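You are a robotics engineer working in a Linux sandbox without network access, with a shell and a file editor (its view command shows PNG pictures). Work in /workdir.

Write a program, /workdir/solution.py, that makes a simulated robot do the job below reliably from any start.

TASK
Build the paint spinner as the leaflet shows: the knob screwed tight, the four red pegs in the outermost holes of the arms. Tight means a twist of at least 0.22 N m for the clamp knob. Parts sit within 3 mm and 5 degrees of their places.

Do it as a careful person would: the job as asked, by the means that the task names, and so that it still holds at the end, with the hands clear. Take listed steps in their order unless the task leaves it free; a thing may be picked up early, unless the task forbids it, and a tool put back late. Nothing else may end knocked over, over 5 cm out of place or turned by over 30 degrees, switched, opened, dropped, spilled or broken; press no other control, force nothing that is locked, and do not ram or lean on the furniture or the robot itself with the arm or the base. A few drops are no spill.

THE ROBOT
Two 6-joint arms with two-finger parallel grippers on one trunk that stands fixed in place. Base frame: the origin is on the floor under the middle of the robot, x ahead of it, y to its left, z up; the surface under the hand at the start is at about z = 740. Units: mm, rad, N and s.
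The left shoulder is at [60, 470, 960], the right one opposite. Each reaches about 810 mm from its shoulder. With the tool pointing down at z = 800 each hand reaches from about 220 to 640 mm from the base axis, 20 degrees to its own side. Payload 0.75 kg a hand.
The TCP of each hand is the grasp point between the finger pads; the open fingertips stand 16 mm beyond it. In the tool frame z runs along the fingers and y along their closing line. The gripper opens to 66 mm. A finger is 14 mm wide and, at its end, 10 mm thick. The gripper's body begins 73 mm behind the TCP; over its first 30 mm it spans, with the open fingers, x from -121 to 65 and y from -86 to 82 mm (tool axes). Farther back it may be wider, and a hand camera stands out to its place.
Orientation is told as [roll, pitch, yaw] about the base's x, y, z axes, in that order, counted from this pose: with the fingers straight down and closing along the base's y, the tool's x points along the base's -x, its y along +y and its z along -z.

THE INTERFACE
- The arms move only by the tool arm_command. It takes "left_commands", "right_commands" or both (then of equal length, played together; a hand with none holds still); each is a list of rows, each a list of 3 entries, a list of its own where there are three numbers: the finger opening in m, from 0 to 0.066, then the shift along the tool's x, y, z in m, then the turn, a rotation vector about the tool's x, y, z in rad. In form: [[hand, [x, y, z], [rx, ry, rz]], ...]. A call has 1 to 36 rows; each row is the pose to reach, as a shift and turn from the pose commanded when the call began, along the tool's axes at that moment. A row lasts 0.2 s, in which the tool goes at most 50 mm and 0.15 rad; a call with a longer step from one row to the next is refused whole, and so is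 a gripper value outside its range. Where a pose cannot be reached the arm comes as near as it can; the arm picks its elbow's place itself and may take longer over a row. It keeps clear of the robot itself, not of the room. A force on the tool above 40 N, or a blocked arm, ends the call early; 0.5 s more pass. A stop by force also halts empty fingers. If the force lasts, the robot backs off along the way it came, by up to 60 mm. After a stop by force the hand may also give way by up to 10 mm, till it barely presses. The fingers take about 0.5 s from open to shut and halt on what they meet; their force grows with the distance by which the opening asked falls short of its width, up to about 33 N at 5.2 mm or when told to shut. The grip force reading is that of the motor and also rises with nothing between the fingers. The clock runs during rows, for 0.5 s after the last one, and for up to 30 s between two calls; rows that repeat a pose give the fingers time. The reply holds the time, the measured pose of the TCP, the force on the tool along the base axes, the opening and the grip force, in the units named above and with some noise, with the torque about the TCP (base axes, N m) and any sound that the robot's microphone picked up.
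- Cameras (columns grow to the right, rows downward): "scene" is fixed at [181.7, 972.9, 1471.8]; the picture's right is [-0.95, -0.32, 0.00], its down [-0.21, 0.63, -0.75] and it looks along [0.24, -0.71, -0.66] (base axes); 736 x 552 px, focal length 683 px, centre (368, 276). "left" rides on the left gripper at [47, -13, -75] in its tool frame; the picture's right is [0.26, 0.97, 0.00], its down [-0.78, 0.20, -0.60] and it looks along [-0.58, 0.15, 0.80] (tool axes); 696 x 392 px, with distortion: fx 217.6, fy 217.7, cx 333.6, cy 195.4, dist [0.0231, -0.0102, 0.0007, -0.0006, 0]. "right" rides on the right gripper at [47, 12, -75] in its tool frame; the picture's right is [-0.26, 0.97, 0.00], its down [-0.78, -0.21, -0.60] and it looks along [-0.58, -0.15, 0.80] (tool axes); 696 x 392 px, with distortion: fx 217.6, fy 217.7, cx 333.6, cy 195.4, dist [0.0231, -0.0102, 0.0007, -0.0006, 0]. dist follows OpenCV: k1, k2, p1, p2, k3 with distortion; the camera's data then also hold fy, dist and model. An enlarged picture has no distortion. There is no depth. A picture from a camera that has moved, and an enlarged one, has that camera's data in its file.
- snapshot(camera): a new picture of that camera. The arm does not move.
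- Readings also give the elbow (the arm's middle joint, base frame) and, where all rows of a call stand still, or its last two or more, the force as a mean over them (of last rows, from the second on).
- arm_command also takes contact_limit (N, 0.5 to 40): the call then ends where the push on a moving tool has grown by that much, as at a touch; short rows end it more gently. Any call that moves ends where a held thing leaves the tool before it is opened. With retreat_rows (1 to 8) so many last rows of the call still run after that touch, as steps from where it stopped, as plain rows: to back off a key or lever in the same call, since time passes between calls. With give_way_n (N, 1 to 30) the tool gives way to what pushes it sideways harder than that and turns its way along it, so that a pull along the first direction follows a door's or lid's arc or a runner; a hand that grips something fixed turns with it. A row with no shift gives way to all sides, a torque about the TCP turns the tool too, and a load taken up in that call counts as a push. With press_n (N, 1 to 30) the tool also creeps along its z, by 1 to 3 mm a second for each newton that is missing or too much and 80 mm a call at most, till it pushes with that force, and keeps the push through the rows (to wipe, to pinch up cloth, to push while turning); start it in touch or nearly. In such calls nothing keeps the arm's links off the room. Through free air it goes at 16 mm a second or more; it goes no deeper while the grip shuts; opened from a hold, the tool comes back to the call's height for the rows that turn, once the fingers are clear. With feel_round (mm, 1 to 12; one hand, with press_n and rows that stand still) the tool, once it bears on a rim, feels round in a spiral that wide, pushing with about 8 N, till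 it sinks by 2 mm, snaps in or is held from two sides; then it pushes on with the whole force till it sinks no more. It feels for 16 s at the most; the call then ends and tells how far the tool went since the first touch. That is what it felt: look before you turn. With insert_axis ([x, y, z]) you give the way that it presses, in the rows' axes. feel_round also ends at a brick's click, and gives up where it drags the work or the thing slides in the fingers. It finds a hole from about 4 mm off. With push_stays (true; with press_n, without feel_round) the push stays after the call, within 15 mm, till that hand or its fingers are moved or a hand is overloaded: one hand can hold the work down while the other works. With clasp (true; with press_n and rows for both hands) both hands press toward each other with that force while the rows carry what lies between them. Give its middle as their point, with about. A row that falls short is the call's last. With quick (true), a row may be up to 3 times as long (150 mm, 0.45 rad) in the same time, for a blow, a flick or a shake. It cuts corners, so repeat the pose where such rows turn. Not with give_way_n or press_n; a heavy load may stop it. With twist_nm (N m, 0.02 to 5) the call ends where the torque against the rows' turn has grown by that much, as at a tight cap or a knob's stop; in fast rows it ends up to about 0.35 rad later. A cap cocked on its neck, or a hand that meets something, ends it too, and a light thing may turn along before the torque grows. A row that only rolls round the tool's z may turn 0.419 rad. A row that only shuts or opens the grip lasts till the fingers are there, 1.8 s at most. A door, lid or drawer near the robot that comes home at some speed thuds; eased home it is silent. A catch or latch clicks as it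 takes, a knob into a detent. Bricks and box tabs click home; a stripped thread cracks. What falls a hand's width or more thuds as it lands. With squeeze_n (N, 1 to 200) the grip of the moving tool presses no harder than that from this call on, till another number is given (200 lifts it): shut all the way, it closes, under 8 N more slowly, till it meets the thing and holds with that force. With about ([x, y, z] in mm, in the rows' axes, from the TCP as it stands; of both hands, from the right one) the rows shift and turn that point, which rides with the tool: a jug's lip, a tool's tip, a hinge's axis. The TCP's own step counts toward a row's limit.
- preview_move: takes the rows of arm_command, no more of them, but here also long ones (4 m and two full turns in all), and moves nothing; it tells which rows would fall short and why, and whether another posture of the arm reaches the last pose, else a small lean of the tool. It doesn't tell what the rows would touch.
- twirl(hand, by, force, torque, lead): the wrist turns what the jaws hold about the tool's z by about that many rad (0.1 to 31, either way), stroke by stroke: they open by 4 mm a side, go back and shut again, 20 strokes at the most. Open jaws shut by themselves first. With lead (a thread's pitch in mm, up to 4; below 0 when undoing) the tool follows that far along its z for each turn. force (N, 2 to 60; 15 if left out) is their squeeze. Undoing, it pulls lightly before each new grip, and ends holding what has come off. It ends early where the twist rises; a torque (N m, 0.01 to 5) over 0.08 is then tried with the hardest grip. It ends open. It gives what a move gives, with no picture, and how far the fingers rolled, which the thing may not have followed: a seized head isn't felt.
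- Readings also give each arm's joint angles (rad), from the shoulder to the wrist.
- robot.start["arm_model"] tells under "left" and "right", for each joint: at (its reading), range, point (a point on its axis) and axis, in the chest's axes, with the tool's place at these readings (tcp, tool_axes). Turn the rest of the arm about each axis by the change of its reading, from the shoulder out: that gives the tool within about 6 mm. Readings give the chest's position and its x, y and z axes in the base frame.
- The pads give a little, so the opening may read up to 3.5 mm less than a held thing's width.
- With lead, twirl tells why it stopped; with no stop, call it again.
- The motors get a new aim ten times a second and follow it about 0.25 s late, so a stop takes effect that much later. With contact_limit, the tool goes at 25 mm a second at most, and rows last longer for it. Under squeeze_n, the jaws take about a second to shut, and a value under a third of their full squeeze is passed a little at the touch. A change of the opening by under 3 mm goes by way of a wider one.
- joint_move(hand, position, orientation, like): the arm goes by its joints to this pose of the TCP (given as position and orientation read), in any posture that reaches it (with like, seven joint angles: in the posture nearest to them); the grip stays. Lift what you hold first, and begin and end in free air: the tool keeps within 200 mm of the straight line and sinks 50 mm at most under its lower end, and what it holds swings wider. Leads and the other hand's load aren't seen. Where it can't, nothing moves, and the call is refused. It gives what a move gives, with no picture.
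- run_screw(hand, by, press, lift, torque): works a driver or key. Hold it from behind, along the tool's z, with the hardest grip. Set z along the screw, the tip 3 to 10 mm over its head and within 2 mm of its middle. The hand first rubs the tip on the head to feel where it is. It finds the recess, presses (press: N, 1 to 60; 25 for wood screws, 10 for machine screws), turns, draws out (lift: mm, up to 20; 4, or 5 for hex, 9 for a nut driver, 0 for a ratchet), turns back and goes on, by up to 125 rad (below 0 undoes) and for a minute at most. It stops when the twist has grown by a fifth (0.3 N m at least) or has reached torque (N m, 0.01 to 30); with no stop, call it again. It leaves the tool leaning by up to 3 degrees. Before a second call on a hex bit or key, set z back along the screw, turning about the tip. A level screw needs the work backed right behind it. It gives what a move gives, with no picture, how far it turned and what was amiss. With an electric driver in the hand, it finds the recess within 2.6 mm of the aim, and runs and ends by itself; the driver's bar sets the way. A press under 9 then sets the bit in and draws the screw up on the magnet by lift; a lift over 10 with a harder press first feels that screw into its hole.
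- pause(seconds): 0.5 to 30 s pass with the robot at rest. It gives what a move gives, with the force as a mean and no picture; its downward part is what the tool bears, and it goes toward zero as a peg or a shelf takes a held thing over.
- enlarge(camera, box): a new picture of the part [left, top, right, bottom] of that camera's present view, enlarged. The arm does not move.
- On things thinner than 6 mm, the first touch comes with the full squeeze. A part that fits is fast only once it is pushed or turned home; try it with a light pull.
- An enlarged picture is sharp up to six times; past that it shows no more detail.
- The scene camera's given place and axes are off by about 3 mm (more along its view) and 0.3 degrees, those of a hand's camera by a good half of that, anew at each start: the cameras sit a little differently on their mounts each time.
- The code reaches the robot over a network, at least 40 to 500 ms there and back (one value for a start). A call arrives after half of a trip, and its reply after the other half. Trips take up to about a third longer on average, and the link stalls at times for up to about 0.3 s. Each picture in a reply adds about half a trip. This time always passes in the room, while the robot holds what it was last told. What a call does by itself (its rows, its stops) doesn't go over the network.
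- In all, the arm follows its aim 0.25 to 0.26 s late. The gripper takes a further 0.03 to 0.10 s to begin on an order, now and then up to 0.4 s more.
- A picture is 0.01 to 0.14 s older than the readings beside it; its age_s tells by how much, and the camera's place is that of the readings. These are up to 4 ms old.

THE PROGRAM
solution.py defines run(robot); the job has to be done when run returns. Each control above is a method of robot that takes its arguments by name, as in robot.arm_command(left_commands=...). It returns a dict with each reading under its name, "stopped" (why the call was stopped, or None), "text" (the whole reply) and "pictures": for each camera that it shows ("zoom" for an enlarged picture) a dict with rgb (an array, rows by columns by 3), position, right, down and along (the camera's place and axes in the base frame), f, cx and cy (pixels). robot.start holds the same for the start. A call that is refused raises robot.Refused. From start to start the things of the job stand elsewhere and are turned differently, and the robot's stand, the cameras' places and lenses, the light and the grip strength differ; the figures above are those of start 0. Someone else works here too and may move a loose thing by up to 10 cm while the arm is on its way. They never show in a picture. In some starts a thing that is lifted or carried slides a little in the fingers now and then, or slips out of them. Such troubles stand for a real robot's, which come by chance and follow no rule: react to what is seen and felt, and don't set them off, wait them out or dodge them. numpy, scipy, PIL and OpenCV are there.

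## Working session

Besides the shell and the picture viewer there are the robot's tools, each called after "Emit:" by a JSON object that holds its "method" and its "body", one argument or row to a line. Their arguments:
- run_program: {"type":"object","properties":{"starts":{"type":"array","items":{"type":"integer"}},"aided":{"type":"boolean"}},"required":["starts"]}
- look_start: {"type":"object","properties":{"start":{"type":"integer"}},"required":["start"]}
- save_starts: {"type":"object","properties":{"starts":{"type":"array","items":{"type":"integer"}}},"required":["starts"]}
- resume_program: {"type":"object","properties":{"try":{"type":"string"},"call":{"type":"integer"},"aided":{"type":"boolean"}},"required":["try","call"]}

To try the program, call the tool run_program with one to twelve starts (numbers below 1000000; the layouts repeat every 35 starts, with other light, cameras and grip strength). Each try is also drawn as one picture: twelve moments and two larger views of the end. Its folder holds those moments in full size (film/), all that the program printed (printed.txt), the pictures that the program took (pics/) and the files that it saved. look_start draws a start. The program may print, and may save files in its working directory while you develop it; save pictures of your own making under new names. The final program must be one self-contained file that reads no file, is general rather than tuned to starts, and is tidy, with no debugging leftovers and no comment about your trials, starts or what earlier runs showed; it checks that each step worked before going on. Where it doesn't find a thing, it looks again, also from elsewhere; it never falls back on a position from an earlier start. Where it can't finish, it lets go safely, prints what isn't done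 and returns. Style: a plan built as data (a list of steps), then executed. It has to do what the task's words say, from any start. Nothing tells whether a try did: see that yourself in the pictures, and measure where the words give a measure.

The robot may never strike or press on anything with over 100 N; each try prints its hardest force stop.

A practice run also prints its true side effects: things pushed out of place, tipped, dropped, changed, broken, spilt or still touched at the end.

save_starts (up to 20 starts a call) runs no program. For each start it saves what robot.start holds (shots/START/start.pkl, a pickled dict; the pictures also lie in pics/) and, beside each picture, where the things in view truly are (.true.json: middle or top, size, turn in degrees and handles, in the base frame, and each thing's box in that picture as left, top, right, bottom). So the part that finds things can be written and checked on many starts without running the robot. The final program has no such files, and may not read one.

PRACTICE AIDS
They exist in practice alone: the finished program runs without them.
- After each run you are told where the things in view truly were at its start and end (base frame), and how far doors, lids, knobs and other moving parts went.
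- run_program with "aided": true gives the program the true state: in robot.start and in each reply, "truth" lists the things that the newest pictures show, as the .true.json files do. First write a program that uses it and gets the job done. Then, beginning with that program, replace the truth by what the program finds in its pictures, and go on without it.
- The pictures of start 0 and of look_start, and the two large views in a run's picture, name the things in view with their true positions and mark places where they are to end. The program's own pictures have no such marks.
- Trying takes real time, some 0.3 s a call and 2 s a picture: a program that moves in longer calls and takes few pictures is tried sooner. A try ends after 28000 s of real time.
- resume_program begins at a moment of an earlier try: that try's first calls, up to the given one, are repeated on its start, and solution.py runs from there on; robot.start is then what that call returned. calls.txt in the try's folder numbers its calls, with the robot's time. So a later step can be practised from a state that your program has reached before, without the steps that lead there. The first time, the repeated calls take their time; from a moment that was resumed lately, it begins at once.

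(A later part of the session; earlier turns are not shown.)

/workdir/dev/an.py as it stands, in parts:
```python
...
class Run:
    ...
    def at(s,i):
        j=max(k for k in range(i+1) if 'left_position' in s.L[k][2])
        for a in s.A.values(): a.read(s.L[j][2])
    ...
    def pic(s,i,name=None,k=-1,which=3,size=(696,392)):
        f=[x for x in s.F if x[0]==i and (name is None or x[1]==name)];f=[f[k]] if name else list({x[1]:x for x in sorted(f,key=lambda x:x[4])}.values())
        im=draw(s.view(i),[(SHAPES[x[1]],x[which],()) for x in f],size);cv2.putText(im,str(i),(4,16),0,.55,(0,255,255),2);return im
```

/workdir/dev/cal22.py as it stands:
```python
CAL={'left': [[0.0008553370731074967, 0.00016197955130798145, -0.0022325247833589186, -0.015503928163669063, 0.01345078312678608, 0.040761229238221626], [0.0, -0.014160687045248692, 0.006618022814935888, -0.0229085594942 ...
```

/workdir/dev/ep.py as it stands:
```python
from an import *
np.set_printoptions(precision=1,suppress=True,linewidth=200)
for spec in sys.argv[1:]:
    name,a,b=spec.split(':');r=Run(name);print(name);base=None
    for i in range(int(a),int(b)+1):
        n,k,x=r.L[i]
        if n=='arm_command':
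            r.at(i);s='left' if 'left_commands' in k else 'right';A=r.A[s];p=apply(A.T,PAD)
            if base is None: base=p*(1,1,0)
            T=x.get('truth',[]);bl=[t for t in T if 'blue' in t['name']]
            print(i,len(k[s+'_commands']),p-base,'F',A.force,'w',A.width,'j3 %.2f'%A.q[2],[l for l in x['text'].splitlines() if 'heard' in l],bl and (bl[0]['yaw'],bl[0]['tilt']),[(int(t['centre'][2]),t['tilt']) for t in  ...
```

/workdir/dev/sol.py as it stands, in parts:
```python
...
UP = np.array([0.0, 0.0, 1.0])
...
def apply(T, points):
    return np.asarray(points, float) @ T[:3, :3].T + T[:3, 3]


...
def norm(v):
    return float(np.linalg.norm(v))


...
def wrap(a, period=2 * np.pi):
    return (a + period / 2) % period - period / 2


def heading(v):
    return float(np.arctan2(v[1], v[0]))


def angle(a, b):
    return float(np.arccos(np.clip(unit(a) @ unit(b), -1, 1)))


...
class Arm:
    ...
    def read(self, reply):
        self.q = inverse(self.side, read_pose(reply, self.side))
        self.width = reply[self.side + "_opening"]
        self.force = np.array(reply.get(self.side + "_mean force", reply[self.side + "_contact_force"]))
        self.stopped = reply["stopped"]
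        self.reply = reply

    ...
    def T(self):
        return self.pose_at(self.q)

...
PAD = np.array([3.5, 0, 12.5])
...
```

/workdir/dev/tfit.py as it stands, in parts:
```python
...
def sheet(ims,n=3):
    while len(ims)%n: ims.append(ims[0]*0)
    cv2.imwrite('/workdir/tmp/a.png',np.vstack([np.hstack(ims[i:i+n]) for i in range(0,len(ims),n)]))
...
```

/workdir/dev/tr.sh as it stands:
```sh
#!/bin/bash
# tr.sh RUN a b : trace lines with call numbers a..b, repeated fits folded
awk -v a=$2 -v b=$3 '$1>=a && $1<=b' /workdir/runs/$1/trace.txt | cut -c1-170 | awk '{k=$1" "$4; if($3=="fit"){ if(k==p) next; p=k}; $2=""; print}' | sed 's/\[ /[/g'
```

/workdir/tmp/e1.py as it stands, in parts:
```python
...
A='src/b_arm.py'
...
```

```bash
cd /workdir/dev && ./tr.sh 030_start42 170 235 | grep -v ' fit ' | cut -c1-150 | head -30; cat > /tmp/q.py <<'E'
from an import *
r=Run('030_start42')
for i in list(range(116,124))+list(range(144,149))+list(range(170,175))+list(range(194,206)):
    n,k,x=r.L[i]
    if n=='arm_command':
        r.at(i);A=r.A['left'];f=[t for t in x['truth'] if 'foot' in t['name']]
        print(i,len(k['left_commands']),np.array(k['left_commands'][-1][1])*1000,apply(A.T,PAD),'F',A.force,'w',A.width,'q',np.round(A.q,2).tolist(),f and (f[0]['centre'],f[0]['tilt']),(x['stopped'] or '')[:90])
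E
python /tmp/q.py 2>&1 || (cp /tmp/q.py q.py; python q.py)
```

```text
173  TROUBLE the left hand was stopped: stopped in row 6 (left hand): the force on the tool passed its limit at 42 N (the readings are from after the 
173  free_hand
175  lower off [1.5 -4.8 -1.4] F [9.5 -12.9 -10.6] w 39.7
178  find foot[331. 313. 746.]
178  lookout
182  make_room
182  slide foot[330. 316. 748.]
182  take foot[330. 316. 748.] l0/0.00(0.0)@[330. 316.]
203  free_hand
203  fit_part bowl(0, 0, 22)
203  sits False [78.1 351.4 -22.1] tilt 0.4
203  take bowl[427. 618. 746.] l0/0.00(0.0)@[427. 618.]
219  seat bowl(0, 0, 22) l0/0.00(0.0)@[349. 267.]
219  line_up bowl(0, 0, 22)
233  lower off [1.1 0.9 1.6] F [-0.9 4.1 17.9] w 2.6
234  sits True [-0.2 0. 1.8] tilt 1.7
Traceback (most recent call last):
  File "/tmp/q.py", line 1, in <module>
    from an import *
ModuleNotFoundError: No module named 'an'
116 2 [ 1.3 -0.3 -0.5] [326.7 319.8 780.3] F [-0.1  1.  -2.1] w 58.0 q [-0.49, 0.25, 2.28, -0.04, 0.66, 0.08] ([319.0, 322.0, 777.0], 0) 
117 3 [ 3.1  1.8 14.3] [328.1 319.3 773.6] F [ 0.5 -0.9  3.4] w 58.0 q [-0.49, 0.27, 2.28, -0.04, 0.63, 0.08] ([319.0, 322.0, 777.0], 0) 
118 2 [-2.5  0.  -8.3] [326.7 320.5 773. ] F [ 3.1 -2.5 -2.6] w 58.0 q [-0.48, 0.27, 2.28, -0.04, 0.63, 0.08] ([319.0, 322.0, 777.0], 0) 
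119 2 [ 3.2 -0.4  6.3] [326.5 320.6 773. ] F [ 0.2 -1.1  0.5] w 58.0 q [-0.48, 0.27, 2.28, -0.04, 0.63, 0.08] ([319.0, 322.0, 777.0], 0) 
120 2 [0 0 0] [326.  320.  773.1] F [ 1.4 -1.2  2. ] w 39.6 q [-0.49, 0.27, 2.28, -0.04, 0.63, 0.08] ([319.0, 322.0, 777.0], 0) 
121 10 [-41.2 -34.9   3.5] [327.4 318.9 772.9] F [ 0.2  1.8 12.2] w 39.9 q [-0.5, 0.29, 2.24, -0.01, 0.69, 0.06] ([320.0, 322.0, 777.0], 0) stopped in row 5 (left hand): the force on the tool passed its limit at 50 N (the readings
122 2 [0 0 0] [327.3 319.  772.8] F [ 2.8 -1.6  7.3] w 39.7 q [-0.5, 0.29, 2.25, -0.02, 0.68, 0.07] ([320.0, 322.0, 777.0], 0) 
123 6 [-3.6  2.5 -5.4] [327.4 318.7 772.6] F [ 1.2 -4.1 -0.7] w 39.7 q [-0.48, 0.26, 2.29, -0.06, 0.61, 0.12] ([320.0, 322.0, 777.0], 0) 
144 2 [-1.5 -0.2 -7.4] [328.7 318.7 773.9] F [ 1.6 -1.6 -2.8] w 57.2 q [-0.49, 0.27, 2.27, -0.04, 0.63, 0.19] ([320.0, 322.0, 777.0], 0) 
145 2 [-1.1  0.6  4. ] [329.  318.3 773.9] F [-1.1  0.6  0.1] w 57.2 q [-0.49, 0.27, 2.27, -0.04, 0.63, 0.19] ([320.0, 322.0, 777.0], 0) 
146 2 [0 0 0] [328.7 317.9 773.8] F [-2.8  0.4  1. ] w 39.6 q [-0.49, 0.27, 2.27, -0.04, 0.63, 0.19] ([320.0, 322.0, 777.0], 0) 
147 10 [-45.9 -29.6   3.3] [329.8 317.1 772.9] F [ 0.9 -0.9  9.9] w 39.5 q [-0.5, 0.3, 2.22, -0.02, 0.7, 0.15] ([320.0, 321.0, 777.0], 0) stopped in row 6 (left hand): the force on the tool passed its limit at 51 N (the readings
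148 2 [0 0 0] [329.8 317.1 772.9] F [ 1.4 -0.3  9.5] w 39.5 q [-0.5, 0.3, 2.22, -0.02, 0.7, 0.15] ([320.0, 321.0, 777.0], 0) 
170 2 [-1.7  0.9 -4.2] [328.6 318.8 775.1] F [-0.6  0.  -0.2] w 58.5 q [-0.49, 0.26, 2.27, -0.04, 0.63, 0.19] ([320.0, 321.0, 777.0], 0) 
171 2 [0 0 0] [328.2 318.5 775.1] F [-0.2 -0.7  0.2] w 39.5 q [-0.49, 0.26, 2.28, -0.04, 0.63, 0.2] ([320.0, 322.0, 777.0], 0) 
172 10 [-44.3 -29.5   3.2] [341.2 285.1 773.6] F [-11.8  24.8  18. ] w 39.7 q [-0.56, 0.35, 2.13, -0.02, 0.73, 0.1] ([332.0, 290.0, 777.0], 0) 
173 8 [-14.6 -11.1  -0.2] [342.7 282.  773.4] F [ 4.3 -4.7  3.3] w 39.7 q [-0.57, 0.37, 2.1, -0.01, 0.77, 0.09] ([333.0, 287.0, 777.0], 0) stopped in row 6 (left hand): the force on the tool passed its limit at 42 N (the readings
174 2 [0 0 0] [342.7 282.  773.4] F [ 3.3 -5.   2. ] w 39.7 q [-0.57, 0.37, 2.1, -0.01, 0.77, 0.09] ([333.0, 287.0, 777.0], 0) 
194 2 [-0.3  0.4 -1.4] [326.9 316.8 778.5] F [ 0.4 -0.2 -4.3] w 58.7 q [-0.49, 0.26, 2.27, -0.05, 0.66, 0.2] ([321.0, 319.0, 777.0], 0) 
195 3 [ 1.6  0.6 13. ] [328.4 316.4 774.8] F [-2.3  2.   2.4] w 58.7 q [-0.49, 0.27, 2.26, -0.04, 0.64, 0.2] ([321.0, 319.0, 777.0], 0) 
196 2 [ 1.5 -1.1 -3.3] [328.4 316.  774.8] F [ 0.2 -0.5 -0.2] w 58.7 q [-0.49, 0.27, 2.26, -0.04, 0.64, 0.2] ([321.0, 319.0, 777.0], 0) 
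197 2 [0 0 0] [328.3 315.9 774.7] F [ 1.4 -0.8  2.3] w 39.5 q [-0.5, 0.27, 2.26, -0.04, 0.64, 0.19] ([321.0, 319.0, 777.0], 0) 
198 10 [-43.1 -27.2   3.3] [341.6 283.1 773.9] F [-13.1  22.3  16.3] w 39.5 q [-0.57, 0.35, 2.12, -0.02, 0.74, 0.1] ([334.0, 287.0, 777.0], 0) 
199 7 [-14.4  -9.2  -0.2] [349.2 265.7 773.4] F [-6.4 17.2 12.9] w 39.5 q [-0.59, 0.38, 2.06, -0.03, 0.76, 0.07] ([341.0, 270.0, 777.0], 0) 
200 2 [ 9.  10.2 -3.2] [349.2 265.7 773.3] F [ 1.4 -2.7 -2. ] w 39.5 q [-0.59, 0.39, 2.06, -0.02, 0.76, 0.07] ([341.0, 270.0, 777.0], 0) 
201 2 [0 0 0] [349.1 265.8 773.4] F [ 1.2 -1.5 -1.1] w 58.4 q [-0.59, 0.39, 2.06, -0.02, 0.76, 0.07] ([341.0, 270.0, 777.0], 0) 
202 9 [ -0.2  -1.9 -51.3] [347.8 266.9 817.2] F [-1.5  0.2 -4.6] w 58.4 q [-0.59, 0.28, 2.04, -0.03, 0.9, 0.07] ([341.0, 270.0, 777.0], 0) 
204 20 [271.2 364.5 -51.2] [364.3 721.4 878. ] F [-4.2 -4.  -0.5] w 58.4 q [0.72, 0.26, 1.82, -0.05, 1.1, 0.07] ([341.0, 270.0, 777.0], 0) 
```

```bash
cd /workdir/dev && cat > q2.py <<'E'
from an import *
r=Run('030_start14')
sheet([r.pic(72,'collar'),r.pic(84,'collar',0),r.pic(250,'collar'),r.pic(340,'hub')],2)
E
python q2.py; grep -n "def sheet" -A8 tfit.py
```

```text
25:def sheet(ims,n=3):
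26-    while len(ims)%n: ims.append(ims[0]*0)
27-    cv2.imwrite('/workdir/tmp/a.png',np.vstack([np.hstack(ims[i:i+n]) for i in range(0,len(ims),n)]))
28-CASES=[(5,'peg'),(22,'peg'),(39,'foot'),(76,'bearing'),(126,'hub'),(143,'hub'),(163,'hub'),(212,'blue arm'),(229,'blue arm'),(286,'knob'),(366,'knob'),(71,'bowl')]
29-if __name__=='__main__':
30-    V=views('019_start22',[c[0] for c in CASES]);ims=[]
31-    for i,n in CASES:
32-        v=V[i];T0=truth(v,n.split()[0]);t=time.time();T,s=fit([v],SHAPES[n],shifted(T0,(3,-4,0)),(6,6,3,.05,.05,.2),reach=10,turn=.8 if n=='hub' else .1 if 'arm' in n else 0)
33-        D=inv(T0)@T;print(i,n,'sup %.2f'%s,T[:3,3]-T0[:3,3],np.degrees(rotvec(D)),'%.2fs'%(time.time()-t))
```

View /workdir/tmp/a.png

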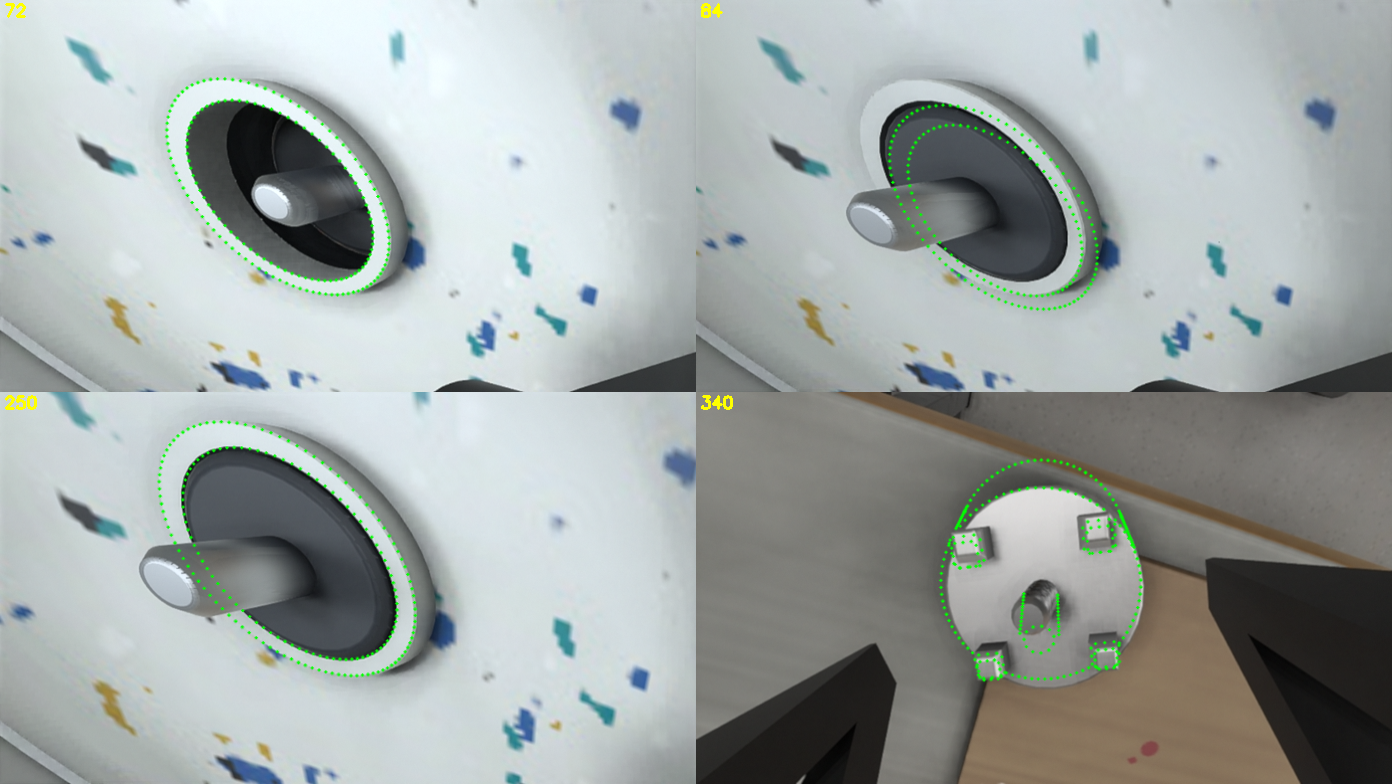

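```bash
cd /workdir/dev && for s in 43 44 40 17 12; do echo "== $s"; grep -n TROUBLE ../runs/030_start$s/trace.txt | grep -v 'out of reach' | cut -c1-100; done; t(){ echo "--- $1"; ./tr.sh 030_start$1 $2 $3 | cut -c1-130; }; t 43 44 75 | tail -22
```

```text
== 43
17:  68  137    TROUBLE the bowl is not where it was
== 44
220: 475  704     TROUBLE the orange arm is not seen in the fingers
431: 895 1346     TROUBLE the peg is not in its place
525:1005 1519     TROUBLE the peg is not in its place
== 40
218: 583  938    TROUBLE the knob is not between the fingers
== 17
131: 294  461    TROUBLE the orange arm is not where it was
160: 357  582   TROUBLE the orange arm has slipped
399: 811 1272    TROUBLE the peg has slipped
== 12
90: 234  363    TROUBLE something has been moved
346: 678  990     TROUBLE the peg is not seen in the fingers
437: 828 1196    TROUBLE the peg has slipped
469: 866 1254    TROUBLE the fingers closed to 0 mm on the peg
--- 43
44  fit foot 0.83 d [0.6 0.1 0.7] tilt 0.5 err[3.6 -8.1 1.9] t0
44  fit peg 0.78 d [-0. -1.9 -1. ] tilt 0.5 err[2.2 -9.4 -1.1] t0
46  fit foot 0.80 d [2.4 -0.2 -0.6] tilt 1.2 err[4.9 -8.3 -0.6] t0
48  fit foot 0.69 d [0.1 0.4 0.1] tilt 1.1 err[5.1 -8. 0.1] t0
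62  fit foot 0.86 d [0.2 -0.5 1. ] tilt 0.7 err[3.6 -6.3 1. ] t0
62  free_hand
62  fit_part bowl(0, 0, 22)
62  sits False [25.2 230.3 -21.2] tilt 0.1
62  take bowl[427. 444. 747.] l0/0.00(0.0)@[427. 444.]
68  fit bowl 0.07 d [9. -7.5 0.4] tilt 0.2 err[-52.7 -24.8 0.4] t0
68  TROUBLE the bowl is not where it was
68  free_hand
68  find bowl[427. 444. 747.]
68  lookout
72  fit bowl 0.94 d [0.6 0.3 1.4] tilt 0.2 err[6.1 -8. 1.4] t0
72  fit_part bowl(0, 0, 22)
72  sits False [93.3 239.6 -20.6] tilt 0.2
72  take bowl[495. 453. 747.] l0/0.00(0.0)@[495. 453.]
```

```bash
cd /workdir/dev && t(){ echo "--- $1"; ./tr.sh 030_start$1 $2 $3 | cut -c1-130; }; t 44 455 490 | head -30; t 40 500 600 | head -40; t 17 283 362 | head -50;  t 12 845 870
```

```text
--- 44
456  lower off [0.9 -1. 2.9] F [1.1 -1.2 6.9] w 19.4
459  lower off [0.4 0.2 2.9] F [-5.6 3.5 5.9] w 19.4
462  lower off [-0. -0.5 1.7] F [-2. 1.1 8.5] w 19.4
463  fit orange arm 0.56 d [-0.7 -0.3 4.4] tilt 4.8 err[3. -3.2 -3.5] t14
463  fit blue arm 1.00 d [0.9 1.5 0.2] tilt 2.9 err[2.3 -0.4 -0.8] t3
463  sits False [2. -5.5 9.9] tilt 9.9
464  line_up orange arm(0, 0, 0)
466  fit blue arm 0.99 d [0.2 -1.2 -1. ] tilt 0.3 err[3.4 -0.8 -1. ] t0
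467  fit orange arm 0.78 d [0. -0. 0.4] tilt 12.9 err[1.4 -4.6 1.3] t15
470  fit orange arm 0.85 d [3.3 5.6 1. ] tilt 0.6 err[4.3 0.8 1.1] t2
470  fit blue arm 0.98 d [-0.2 -0. -1.2] tilt 0.4 err[3.2 -0.9 -1.2] t0
473  fit orange arm 0.43 d [0.9 0.9 0.6] tilt 0.6 err[5.3 1.1 1.9] t2
473  fit blue arm 0.98 d [-0.2 -0. -1.5] tilt 0.6 err[2.9 -0.8 -1.5] t0
475  fit orange arm 0.07 d [6.2 5.2 0.7] tilt 2.8 err[11.8 7.6 4. ] t2
475  TROUBLE the orange arm is not seen in the fingers
475  free_hand
--- 40
500  roll 2.39 of 2.40 M 0.06 z 851.0
502  roll -2.38 of -2.40 M -0.01 z 851.5
504  roll 2.38 of 2.40 M 0.05 z 851.7
506  roll -2.39 of -2.40 M -0.01 z 851.1
508  roll 2.39 of 2.40 M 0.04 z 850.8
510  roll -2.39 of -2.41 M 0.01 z 851.3
516  roll 2.39 of 2.40 M 0.03 z 852.5
518  roll -2.39 of -2.40 M 0.0 z 851.9
520  roll 2.39 of 2.40 M 0.03 z 851.8
522  roll -2.40 of -2.41 M 0.0 z 852.7
524  roll 2.38 of 2.40 M 0.06 z 853.3
526  roll -2.37 of -2.39 M 0.03 z 853.3
532  roll 2.39 of 2.40 M 0.04 z 853.3
534  roll -2.37 of -2.39 M 0.01 z 854.0
540  roll 2.39 of 2.40 M 0.05 z 851.2
542  roll -2.39 of -2.40 M -0.03 z 853.7
548  roll 2.39 of 2.40 M 0.03 z 850.3
550  roll -2.39 of -2.40 M 0.01 z 850.7
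556  roll 2.39 of 2.40 M 0.03 z 850.8
558  roll -2.38 of -2.40 M 0.0 z 851.6
560  roll 2.39 of 2.40 M 0.03 z 852.8
562  roll -2.39 of -2.40 M -0.03 z 853.4
568  roll 0.97 of 2.40 M -0.05 z 851.0 stopped in row 5 (le
570  roll -0.95 of -0.97 M -0.02 z 851.0
576  roll 0.60 of 2.40 M -0.02 z 856.8 stopped in row 4 (le
578  roll -0.57 of -0.57 M 0.02 z 857.0
583  TROUBLE the knob is not between the fingers
587  free_hand
587  tighten
587  look_at_rotor
593  fit orange arm 0.98 d [0.2 0. 0.2] tilt 0.2 err[-5.9 2.1 0.2] t0
595  fit orange arm 1.00 d [-0.5 0.4 -0.4] tilt 0.6 err[-6.5 2.5 -0.4] t0
--- 17
285  check_seated blue arm[325. 253. 816.] blue arm(0, 0, 30)
286  fit hub 0.81 d [-0.5 -0.1 1.1] tilt 0.0 err[-1.3 1.2 1.1] t0
286  fit blue arm 0.99 d [0.2 0.3 -0.9] tilt 1.0 err[-0.2 1.4 0.1] t0
286  sits True [0. 0.3 -0.9] tilt 1.0
286  seen_on True colour 0.00
286  free_hand
286  fit_part orange arm(0, 0, 0)
286  sits False [-498.7 158.7 -73.9] tilt 0.2
286  take orange arm[669. -140. 742.] r30/-0.45(3.3)@[669. -140.]
292  fit orange arm 1.00 d [-1.7 0.4 -2.1] tilt 0.2 err[-1.4 0.6 0. ] t0
294  fit orange arm 0.26 d [1.6 -4.9 0.1] tilt 0.0 err[-20.1 52.3 0.1] t0
294  TROUBLE the orange arm is not where it was
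294  free_hand
294  find orange arm[669. -140. 742.]
294  lookout
298  fit orange arm 0.37 d [0.9 -4. 0.1] tilt 0.1 err[5.1 67.2 0.1] t0
298  lookout
304  fit orange arm 0.98 d [2.7 -1.3 1.1] tilt 0.1 err[-0.5 0.9 1.1] t0
304  fit_part orange arm(0, 0, 0)
304  sits False [-560.6 207. -74.9] tilt 0.1
304  take orange arm[697. -213. 741.] r55/-0.45(3.9)@[697. -213.]
309  fit orange arm 0.99 d [-1.4 0.2 -1.6] tilt 0.6 err[-1.9 1.1 -0.4] t0
311  fit orange arm 1.00 d [-1.3 0.5 -0.3] tilt 0.5 err[-1.9 1.4 -0.3] t0
313  fit orange arm 1.00 d [0.2 -0.4 -0.2] tilt 1.0 err[-1.7 1. -0.2] t0
327  stand r55/-0.45(0.2)@[381. -18.]
331  fit orange arm 1.00 d [-1.7 0.8 -8.4] tilt 1.8 err[-1.6 0.1 0.6] t6
335  lower off [1.4 0.7 2. ] F [5.4 1.9 11.4] w 19.2
339  fit orange arm 1.00 d [-0.3 -1.3 1. ] tilt 0.1 err[-1.6 -0.6 1. ] t0
339  sits False [-190.3 202.7 -69. ] tilt 0.1
339  take orange arm[382. -19. 747.] l-30/0.00(0.5)@[382. -19.]
345  fit orange arm 0.99 d [2.2 1.9 0.2] tilt 0.9 err[0.5 1.3 1.1] t0
347  fit orange arm 1.00 d [2.5 2. 1. ] tilt 1.6 err[0.7 1.4 1. ] t0
349  fit orange arm 1.00 d [0.1 0. 1.1] tilt 1.7 err[0.7 1.4 1.1] t0
357  TROUBLE the orange arm has slipped
357  free_hand
359  find orange arm[385. -16. 767.]
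359  lookout
--- 12
845  fit orange arm 1.00 d [-0.5 -0.2 -1.4] tilt 0.3 err[-3.2 -4.7 -1.4] t0
845  fit peg 0.82 d [0.1 -0.4 0. ] tilt 0.6 err[-3.6 -3.7 -1.4] t0
845  sits True [0.3 0.3 0. ] tilt 0.7
845  seen_on True colour 0.59
845  free_hand
845  fit_part peg(92, 0, 1)
845  sits False [-345.2 316.3 -41.1] tilt 89.0
845  take peg[442. -142. 776.] r0/1.57(6.0)@[442. -142.]
851  fit peg 0.41 d [-4. -0.5 -5.5] tilt 89.4 err[-10.4 -7.5 16.6] t90
853  fit peg 0.60 d [-3.8 -2. -1.3] tilt 88.7 err[-11.8 -6.1 21. ] t90
855  fit peg 0.61 d [1.1 0.4 -7.5] tilt 85.2 err[-10.8 -5.6 14.7] t90
866  TROUBLE the fingers closed to 0 mm on the peg
866  free_hand
866  find peg[439. -145. 767.]
866  lookout
870  fit peg 0.84 d [1. -2.3 0.9] tilt 89.4 err[-6.2 -3. -4.9] t90
870  empty_holes
870  lookout
```

```bash
cd /workdir/dev && cat > rattle.py <<'E'
from an import *
for d in sorted(glob.glob('/workdir/runs/'+sys.argv[1])):
    name=os.path.basename(d);r=Run(name);tr=open(r.dir+'/trace.txt').read().splitlines()
    a=min([int(l.split()[0]) for l in tr if 'fit_part peg' in l] or [10**6]);last={};print('==',name)
    E=[int(l.split()[0]) for l in tr if ' ease_in ' in l];C=[int(l.split()[0]) for l in tr if 'check_seated' in l or 'line_up' in l or 'free_hand' in l]
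    for e in E:
        end=min([c for c in C if c>e] or [len(r.L)-1]);out=[];last={};geo=''
        for i in range(e,end+1):
            n,k,R=r.L[i];t=R.get('truth') or [];bl=[x for x in t if 'blue' in x['name']]
            if not bl or n!='arm_command': continue
            c=np.array(bl[0]['centre']);now={}
            for x in t:
                v=np.array(x['centre'])-c
                if x['name']=='carrier peg' and norm(v[:2])<130 and v[2]>0: now[int(((np.degrees(heading(v))-bl[0]['yaw']+45)%360)//90)]=(x['yaw'],norm(v[:2]),x['centre'][2],x['tilt'],v)
            if not now: continue
            if not last:
                h=max(now,key=lambda q:now[q][2]);others=len(now)-1;r.at(i);A=r.A['left' if 'left_commands' in k else 'right']
                s=apply(A.T,PAD)+(0,0,-22)-apply(A.T,A.mount[:3,3]);geo='j3 %.2f sight %4.0f steep %2.0f lean %2.0f'%(A.q[2],np.degrees(wrap(heading(s)-heading(now[h][4]))),np.degrees(angle(s,-UP)),np.degrees(angle(A.T[:3,2],-UP)))
            spin=max([abs(wrap(now[q][0]-last[q][0],360)) if q in now else 999 for q in last if q!=h] or [0])
            if h in now and now[h][2]<849: out.append('%.0f/%.0f%s%s'%(now[h][2]-837,now[h][1],'t%d'%bl[0]['tilt'] if bl[0]['tilt'] else '','*%d'%spin if spin>4 else ''))
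            elif spin>4: out.append('*%d'%spin)
            last=now
        print(e,others,geo,'|',' '.join(out)[:120])
E
python rattle.py '030_*'
```

```text
== 030_start0
660 0 j3 2.00 sight -169 steep 23 lean  2 | 11/93 11/92 10/92 7/92 4/92 2/92 1/92 0/92 0/92
705 1 j3 1.82 sight -160 steep 10 lean 17 | 9/92 5/92 3/92 1/92 1/92 0/92 0/92
761 2 j3 1.94 sight   -6 steep 44 lean 25 | 11/90 9/91t1 8/90t2
781 2 j3 1.94 sight   -5 steep 43 lean 25 | 10/90 9/91 7/91t1 *999
801 1 j3 1.95 sight   -4 steep 44 lean 25 | 10/91 8/90t2
821 1 j3 1.92 sight   -6 steep 41 lean 23 | 8/92 5/92 3/92 4/93 0/92 0/92
899 2 j3 2.24 sight -164 steep 22 lean  1 | 11/94 11/93 8/92t1 6/92 3/92 1/92 1/92 0/92 0/92
== 030_start11
788 0 j3 0.83 sight   15 steep 29 lean  9 | 8/90t2 9/93 7/92 4/92 0/92 1/92 0/92 0/92
833 1 j3 0.72 sight  171 steep 48 lean 32 | 9/91 9/89t1
850 1 j3 0.69 sight  170 steep 48 lean 32 | 10/92 8/91 3/91 2/91 1/91 0/91 11/91
877 1 j3 0.83 sight  169 steep 51 lean 35 | 11/90 9/90t1
893 1 j3 0.83 sight  170 steep 50 lean 35 | 10/99t1
964 1 j3 1.30 sight -154 steep 15 lean  9 | 11/92 8/92 5/92 3/92 1/92 1/92 0/92 0/92
1044 2 j3 1.28 sight   14 steep 29 lean  9 | 10/92 7/92 5/92 1/92 0/92 0/92 0/92
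== 030_start12
576 0 j3 1.89 sight    9 steep 38 lean 17 | 9/92 7/92 4/92 1/92 1/92 0/92 0/92
618 1 j3 1.98 sight   24 steep 44 lean 24 | 11/94 11/93 10/94 8/92t1 9/92
638 1 j3 1.98 sight   26 steep 43 lean 23 | 10/92 8/91t2 *10
654 1 j3 1.98 sight   26 steep 43 lean 23 | 10/93 8/92 7/92t2 *20
672 1 j3 1.99 sight   26 steep 43 lean 23 | 11/96
737 1 j3 1.82 sight   15 steep 24 lean  0 | 11/95 11/94 11/94 9/90t1 9/92 4/92 1/92 1/92 0/92 0/92
788 2 j3 1.88 sight   11 steep 45 lean 26 | 10/91 7/92 5/92 2/92 2/92 0/92 0/92
964 3 j3 2.22 sight -164 steep 24 lean  1 | 9/92 6/92 2/92 0/92 0/92 0/92 0/92
== 030_start14
== 030_start17
657 0 j3 1.78 sight   11 steep 21 lean  4 | 11/90 10/90t1
674 0 j3 1.78 sight   10 steep 21 lean  4 | 10/92 7/92 4/92 2/92 1/92 1/92 0/91 0/91
717 1 j3 1.72 sight   17 steep 22 lean  0 | 11/92 9/92 6/91 4/91 1/91 1/91 0/91 0/91
767 2 j3 2.05 sight -149 steep  7 lean 19 | 11/91 8/92t1 5/91*999 2/91 2/92 0/91 0/91
931 2 j3 1.73 sight   16 steep 22 lean  0 | 8/91 6/92 2/91 2/91 0/91 0/91
== 030_start38
542 0 j3 1.93 sight   10 steep 29 lean  9 | 11/93 9/92 6/92 3/92 0/92 0/92 0/92 0/92
584 1 j3 1.77 sight   10 steep 36 lean 17 | 11/91 11/91 10/91 8/92 5/92 3/91 0/92 0/92 0/92 0/92
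660 2 j3 1.56 sight   13 steep 29 lean  8 | 11/91 9/92 5/93 2/92 2/92 0/92 0/92
731 3 j3 2.18 sight -163 steep 22 lean  1 | 11/91 8/92 5/92 2/92 0/93 0/93 0/93 0/93
== 030_start40
681 0 j3 0.61 sight   12 steep 38 lean 18 | 6/92 10/94 10/93 6/93t1 -2/92t2 -3/91t2 0/92 0/92
724 1 j3 0.66 sight  170 steep 43 lean 26 | 9/91 10/94 10/93 11/93 11/92 8/93 1/93t1 -1/93t1 2/92 0/92 0/92
803 2 j3 0.92 sight   15 steep 24 lean  0 | 10/92 4/91 2/91 0/91 0/92 0/92 0/92
877 3 j3 1.55 sight -163 steep 23 lean  0 | 11/92 9/91 6/92*7 4/92*999 1/92 -1/92t1 -3/92t3 -2/91t2 -1/92t1 -2/91t1 -2/91t2 -1/91t1 -1/91t2 -1/90t1 -1/90t2 0/91t1 0
== 030_start42
679 0 j3 1.60 sight   16 steep 16 lean  8 | 11/92 8/92 5/92 2/92 2/91 0/92 0/92
728 1 j3 2.09 sight   23 steep 42 lean 25 | 11/90 11/89 10/90t1 9/91 6/93 4/93 3/93 1/93 0/93 0/92 0/92
810 2 j3 2.25 sight -166 steep 22 lean  0 | 10/91 8/91 5/91 2/91 2/91 0/92 0/92
891 3 j3 2.18 sight -174 steep 21 lean  5 | 9/92 6/92 3/91 1/91 0/91 0/91 0/91
== 030_start43
625 0 j3 1.67 sight   16 steep 24 lean  0 | 11/91 7/93 4/93 2/92 0/92 -1/92 0/92 0/92
667 1 j3 1.81 sight   24 steep 43 lean 24 | 10/92 10/92 11/93 8/92 4/93 2/93 1/93 1/93 0/92 0/92
706 2 j3 1.84 sight   10 steep 52 lean 34 | 11/92 11/92 9/93t1 6/92 1/92 1/92 0/92 0/92
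750 3 j3 2.20 sight -167 steep 31 lean  9 | 11/93 11/93 8/92 5/93 2/93 2/93 0/93 0/93
== 030_start44
791 0 j3 1.47 sight   10 steep 21 lean  4 | 10/93 7/92 3/92 1/92 1/92 0/92 0/92
834 1 j3 1.54 sight   14 steep 30 lean  9 | 10/92 7/92 4/92 1/92 1/92 0/92 0/92
874 2 j3 1.93 sight   -8 steep 46 lean 28 | 11/92 8/91 7/91 4/92 1/92 1/92 0/92 0/92
933 2 j3 0.69 sight  170 steep 51 lean 34 | 
948 2 j3 0.31 sight  160 steep 49 lean 31 | 10/92 11/92 9/92 7/92 7/92
963 2 j3 0.34 sight  149 steep 50 lean 33 | -4/112 8/112 11/112 9/113
978 2 j3 0.33 sight  152 steep 48 lean 31 | 10/112 8/109 -8/111 -5/109 -6/110 -6/110 -6/110 -6/110 -6/110 -6/110 -7/111 -7/111 -8/110t1 *47 *23
```

```bash
cd /workdir/dev && cat > q.py <<'E'
from an import *
for name in ['029_start0']+['030_start%d'%k for k in (0,11,12,17,40,44)]:
    r=Run(name);seen=set();print(name)
    for i,(n,k,x) in enumerate(r.L):
        t=x.get('truth') or [];b=[q for q in t if 'bowl' in q['name']];bl=[q for q in t if 'blue' in q['name']]
        if not b or not bl or b[0]['centre'][2]<800: continue
        for q in t:
            v=np.array(q['centre'])-b[0]['centre']
            if q['name']=='carrier peg' and norm(v[:2])<122 and q['centre'][2]<800:
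                key=(round(v[0]/3),round(v[1]/3),q['tilt']//5)
                if key not in seen: seen.add(key);print('  ',i,'r %.0f'%norm(v[:2]),'az vs rotor %.0f'%((np.degrees(heading(v))-bl[0]['yaw'])%90),'az %.0f'%np.degrees(heading(v)),{k:q[k] for k in q if k not in('name','box','handles')})
E
python q.py | cut -c1-200
```

```text
Traceback (most recent call last):
  File "/workdir/dev/q.py", line 3, in <module>
    r=Run(name);seen=set();print(name)
  File "/workdir/dev/an.py", line 11, in __init__
    r=R();r.start=_unpack(s.L[0][2]);s.B=Builder(r);s.A={a.side:a for a in s.B.arms}
                          ~~~^^^
IndexError: list index out of range
```

```bash
cd /workdir/dev && sed -i "s/\['029_start0'\]+//" q.py && python q.py | cut -c1-200
```

```text
030_start0
   793 r 91 az vs rotor 63 az 39 {'centre': [402.0, 268.0, 780.0], 'size': [16.0, 16.0, 40.0], 'yaw': -8.0, 'tilt': 90, 'foot_top_z': [769.0, 791.0]}
030_start11
   1113 r 90 az vs rotor 49 az 104 {'centre': [453.0, 276.0, 792.0], 'size': [16.0, 16.0, 40.0], 'yaw': -113.0, 'tilt': 0, 'foot_top_z': [772.0, 812.0]}
030_start12
030_start17
   781 r 88 az vs rotor 30 az -65 {'centre': [363.0, 172.0, 780.0], 'size': [16.0, 16.0, 40.0], 'yaw': -67.0, 'tilt': 90, 'foot_top_z': [769.0, 791.0]}
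030_start40
   886 r 44 az vs rotor 63 az -63 {'centre': [531.0, 106.0, 780.0], 'size': [16.0, 16.0, 40.0], 'yaw': -98.0, 'tilt': 90, 'foot_top_z': [769.0, 791.0]}
   887 r 36 az vs rotor 72 az -54 {'centre': [532.0, 116.0, 780.0], 'size': [16.0, 16.0, 40.0], 'yaw': 85.0, 'tilt': 90, 'foot_top_z': [769.0, 791.0]}
   888 r 42 az vs rotor 66 az -60 {'centre': [532.0, 109.0, 780.0], 'size': [16.0, 16.0, 40.0], 'yaw': -95.0, 'tilt': 90, 'foot_top_z': [771.0, 789.0]}
030_start44
   1003 r 108 az vs rotor 57 az -88 {'centre': [388.0, 119.0, 778.0], 'size': [16.0, 16.0, 40.0], 'yaw': -63.0, 'tilt': 92, 'foot_top_z': [767.0, 790.0]}
   1003 r 108 az vs rotor 83 az -62 {'centre': [434.0, 131.0, 777.0], 'size': [16.0, 16.0, 40.0], 'yaw': 105.0, 'tilt': 92, 'foot_top_z': [766.0, 787.0]}
   1004 r 109 az vs rotor 59 az -87 {'centre': [387.0, 120.0, 780.0], 'size': [16.0, 16.0, 40.0], 'yaw': -68.0, 'tilt': 90, 'foot_top_z': [771.0, 789.0]}
```

```bash
cd /workdir/dev && python ep.py 030_start0:781:794 030_start17:767:782 030_start43:706:724 030_start40:877:888 030_start11:850:866 | cut -c1-190; ./tr.sh 030_start11 850 866 | cut -c1-120; ./tr.sh 030_start11 885 900 | cut -c1-120
```

```text
030_start0
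782 2 [  0.    0.  858.9] F [ 0.3 -0.3  1.8] w 15.6 j3 1.94 [] (66.0, 0) [(837, 0), (837, 0), (859, 1)]
783 3 [  0.4   2.4 851.9] F [ 1.1 -1.1  2.6] w 15.6 j3 1.96 [] (66.0, 0) [(837, 0), (837, 0), (852, 1)]
784 2 [ -0.    2.4 849.4] F [-2.   1.7  1.9] w 15.6 j3 1.96 [] (66.0, 0) [(837, 0), (837, 0), (849, 1)]
785 2 [  0.3   1.4 849.9] F [ 3.1 -3.  -0.7] w 15.6 j3 1.97 [] (66.0, 0) [(837, 0), (837, 0), (850, 0)]
787 3 [  0.6   0.9 847. ] F [-1.3  0.8  1.2] w 15.6 j3 1.97 [] (66.0, 0) [(837, 0), (837, 0), (847, 0)]
789 3 [  1.3   0.5 846. ] F [ 1.5 -1.   3.7] w 15.6 j3 1.96 [] (66.0, 0) [(837, 0), (837, 0), (846, 0)]
791 3 [  1.9   0.2 844.4] F [ 1.4 -0.9  2.5] w 15.6 j3 1.97 [] (66.0, 1) [(837, 1), (837, 1), (844, 0)]
793 10 [  1.5   0.3 850.8] F [-0.5 -0.5 -3.6] w 15.6 j3 1.96 [] (66.0, 0) [(837, 0), (780, 90), (851, 0)]
794 2 [  1.6   1.1 850.8] F [ 0.1  0.2 -4. ] w 14.7 j3 1.96 [] (66.0, 0) [(837, 0), (780, 90), (851, 0)]
030_start17
768 2 [  0.    0.  856.1] F [ 0.9 -0.7  1.8] w 15.6 j3 2.05 [] (-94.0, 0) [(857, 5), (837, 0), (837, 0)]
769 7 [  1.   -0.7 849.2] F [ 4.9 -3.4 -2.5] w 15.6 j3 2.11 [] (-94.0, 0) [(850, 1), (837, 0), (837, 0)]
771 3 [  1.4  -0.8 848.8] F [-2.   1.5  1.4] w 15.6 j3 2.11 [] (-94.0, 0) [(850, 1), (837, 0), (837, 0)]
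773 3 [  1.3  -2.1 848.8] F [-2.1  2.8  1.3] w 15.6 j3 2.10 [] (-94.0, 0) [(850, 1), (837, 0), (837, 0)]
775 2 [  1.8  -1.9 848.5] F [-4.9  2.6  0.7] w 15.6 j3 2.10 [] (-94.0, 0) [(850, 1), (837, 0), (837, 0)]
777 3 [  2.6  -2.4 846.5] F [-1.8  0.8  1.3] w 15.6 j3 2.10 [] (-94.0, 0) [(848, 1), (837, 0), (837, 0)]
779 3 [  3.1  -2.1 844.3] F [-1.4  0.3  3.3] w 15.6 j3 2.10 [] (-95.0, 1) [(845, 1), (838, 1), (837, 1)]
781 3 [  3.3  -2.2 841.3] F [0.2 0.3 2.7] w 15.6 j3 2.10 [] (-95.0, 0) [(842, 1), (837, 0), (780, 90)]
030_start43
707 2 [  0.    0.  861.3] F [-0.2 -0.2  1.6] w 15.5 j3 1.84 [] (-123.0, 0) [(837, 0), (859, 0), (837, 0)]
708 6 [ -0.1   0.6 850.9] F [0.4 0.7 1.9] w 15.5 j3 1.84 [] (-123.0, 0) [(837, 0), (849, 0), (837, 0)]
709 2 [ -0.    0.6 851.6] F [ 4.8 -4.2 -1.9] w 15.5 j3 1.85 [] (-123.0, 0) [(837, 0), (850, 0), (837, 0)]
710 2 [ -0.9   0.9 851.3] F [ 0.2  0.  -3. ] w 15.5 j3 1.85 [] (-123.0, 0) [(837, 0), (850, 0), (837, 0)]
712 3 [  0.3  -0.6 849.6] F [-4.6  4.3  0.8] w 15.5 j3 1.85 [] (-123.0, 0) [(837, 0), (848, 0), (837, 0)]
714 3 [  1.   -1.1 849.6] F [1.1 0.3 2. ] w 15.5 j3 1.85 [] (-123.0, 0) [(837, 0), (848, 1), (837, 0)]
716 3 [  1.1  -0.8 847.5] F [ 0.9 -0.5  3.6] w 15.5 j3 1.85 [] (-123.0, 1) [(837, 1), (846, 1), (837, 1)]
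718 3 [  0.4  -0.6 844.7] F [1.  0.  2.6] w 15.5 j3 1.86 [] (-123.0, 0) [(837, 0), (843, 1), (837, 0)]
720 3 [  0.5  -0.4 840.5] F [-0.4 -0.2  2.5] w 15.5 j3 1.86 [] (-123.0, 0) [(837, 0), (838, 0), (837, 0)]
722 2 [  0.2   0.  839.9] F [ 0.4  0.4 -1. ] w 15.5 j3 1.86 [] (-123.0, 0) [(837, 0), (838, 0), (837, 0)]
723 2 [  0.   -0.3 840.1] F [-0.2  0.7 -1. ] w 34.6 j3 1.86 [] (-123.0, 0) [(837, 0), (837, 0), (837, 0)]
724 9 [ -0.9   0.  882.5] F [-0.7 -1.1 -4.1] w 34.6 j3 1.82 [] (-123.0, 0) [(837, 0), (837, 0), (837, 0)]
030_start40
878 2 [  0.    0.  859.6] F [ 4.1 -3.4 -2.3] w 15.4 j3 1.55 [] (-126.0, 0) [(837, 0), (837, 0), (837, 0), (858, 1)]
879 6 [  0.5   0.8 850.4] F [-7.1  5.2 -0.6] w 15.4 j3 1.53 [] (-126.0, 0) [(837, 0), (837, 0), (837, 0), (849, 3)]
880 2 [  1.7  -0.4 850.2] F [-4.6  4.   1.1] w 15.4 j3 1.52 [] (-126.0, 0) [(837, 0), (837, 0), (837, 0), (848, 2)]
882 3 [  2.5  -1.1 848.2] F [-6.3  3.8  1.4] w 15.4 j3 1.52 [] (-126.0, 0) [(837, 0), (837, 0), (837, 0), (846, 2)]
884 3 [  1.6  -0.3 844.9] F [-0.5  0.2  1.9] w 15.4 j3 1.53 [] (-126.0, 0) [(839, 6), (837, 0), (837, 0), (843, 2)]
886 3 [  1.1   0.2 842.1] F [ 2.1 -0.8  2.4] w 15.4 j3 1.53 [] (-126.0, 0) [(837, 0), (837, 0), (780, 90), (841, 1)]
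888 3 [  1.1   0.2 839.4] F [ 1.8 -1.5  1.9] w 15.4 j3 1.54 [] (-126.0, 0) [(837, 0), (837, 0), (780, 90), (838, 1)]
030_start11
851 2 [  0.    0.  866.1] F [ 0.2  0.2 -0.6] w 15.3 j3 0.69 [] (52.0, 0) [(864, 2), (837, 0)]
852 7 [ -0.2  -0.5 853.9] F [0.1 1.2 2.1] w 15.3 j3 0.71 [] (52.0, 0) [(852, 2), (837, 0)]
853 2 [ -0.5  -0.5 853.3] F [2.4 3.5 2.5] w 15.3 j3 0.72 [] (52.0, 0) [(851, 2), (837, 0)]
854 2 [ -0.7  -0.6 852.9] F [-1.6 -3.4  0.4] w 15.3 j3 0.72 [] (52.0, 0) [(851, 2), (837, 0)]
856 3 [ -0.3  -0.7 849.3] F [ -5.2 -10.6  -0.2] w 15.3 j3 0.71 [] (52.0, 0) [(847, 2), (837, 0)]
858 3 [  0.1  -0.1 847.4] F [ -7.7 -13.6  -0.1] w 15.3 j3 0.70 [] (52.0, 0) [(845, 3), (837, 0)]
860 3 [  0.2   0.  841.9] F [2.8 3.9 1.6] w 15.3 j3 0.72 [] (52.0, 0) [(840, 3), (837, 0)]
862 3 [  0.2   0.4 841.1] F [2.  2.6 2.8] w 15.3 j3 0.72 [] (52.0, 0) [(839, 4), (837, 0)]
864 3 [  0.4   0.8 840.6] F [-0.4 -0.2  3. ] w 15.3 j3 0.72 [] (52.0, 0) [(838, 5), (837, 0)]
866 3 [  0.    0.9 839.2] F [-2.  -3.6  3.9] w 15.3 j3 0.72 [] (52.0, 0) [(837, 5), (837, 0)]
850  fit peg 0.79 d [0.4 0.4 -0.3] tilt 0.5 err[-1.3 -2.2 0.9] t2
850  fit orange arm 0.93 d [0.2 -0.1 0. ] tilt 0.7 err[-0.9 -2.4 0. ] t0
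850  ease_in peg(92, 0, 1)
855  fit peg 0.79 d [-0.4 -0.2 0.6] tilt 1.4 err[-2.4 -2.3 0.5] t2
855  fit orange arm 1.00 d [0.6 0.5 -0.4] tilt 2.6 err[-0.4 -1.8 -0.4] t0
856  step [0.4 0.1 -2.5] went [0.3 -0. -3.6] w 15.3
857  fit orange arm 1.00 d [0.4 0.1 -0.1] tilt 2.6 err[-0.1 -1.7 -0.4] t0
858  step [0.3 0.5 -2.5] went [0.5 0.6 -1.9] w 15.3
859  fit orange arm 0.95 d [0.2 -0.3 -0. ] tilt 4.1 err[-0.3 -3. -0.4] t0
860  step [0. 0. -2.8] went [0. 0.1 -5.5] w 15.3
861  fit orange arm 1.00 d [0.1 -0.3 0. ] tilt 4.5 err[-0.5 -3. -0.4] t0
862  step [0. 0. -2.8] went [0. 0.4 -0.8] w 15.3
863  fit orange arm 1.00 d [-0.3 -0.1 -0. ] tilt 4.8 err[-1. -2.8 -0.4] t0
864  step [0. 0. -2.8] went [0.1 0.3 -0.5] w 15.3
865  fit orange arm 1.00 d [-0.1 -0.2 0. ] tilt 4.5 err[-0.7 -2.9 -0.4] t0
866  step [0. 0. -2.5] went [-0.3 0.2 -1.4] w 15.3
885  step [0. 0. 5.6] went [-0.3 -0.9 3.9] w 15.5
887  line_up peg(92, 0, 1)
889  fit orange arm 0.97 d [-0.6 1.5 -0.4] tilt 4.1 err[-0.3 -1.8 -0.4] t0
890  fit peg 0.81 d [-0.4 -0.4 -0.1] tilt 1.4 err[-2.9 -3.6 1.7] t3
893  fit peg 0.80 d [0.8 0.9 -1.2] tilt 4.3 err[-1. -2.7 -0.2] t5
893  fit orange arm 0.98 d [0.2 -1.5 -0.3] tilt 0.3 err[-0.5 -3. -0.3] t0
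893  ease_in peg(92, 0, 1)
896  fit peg 0.66 d [1.1 0.9 -1.9] tilt 2.9 err[-0.7 -1.5 -0.3] t1
896  fit orange arm 0.99 d [0.1 0.2 -0.3] tilt 0.4 err[-0.3 -2.8 -0.6] t0
897  step [-3.3 -1.8 0. ] went [-2.8 -2.2 -0.3] w 15.3
898  fit orange arm 1.00 d [0.2 0. 0. ] tilt 0.5 err[-0.1 -2.7 -0.6] t0
899  step [-0.5 0.4 -2.5] went [-1.1 -0.7 -3.3] w 15.3
900  fit orange arm 1.00 d [-3. -4.2 -0.7] tilt 10.2 err[-3.9 -7.9 -1.4] t1
```

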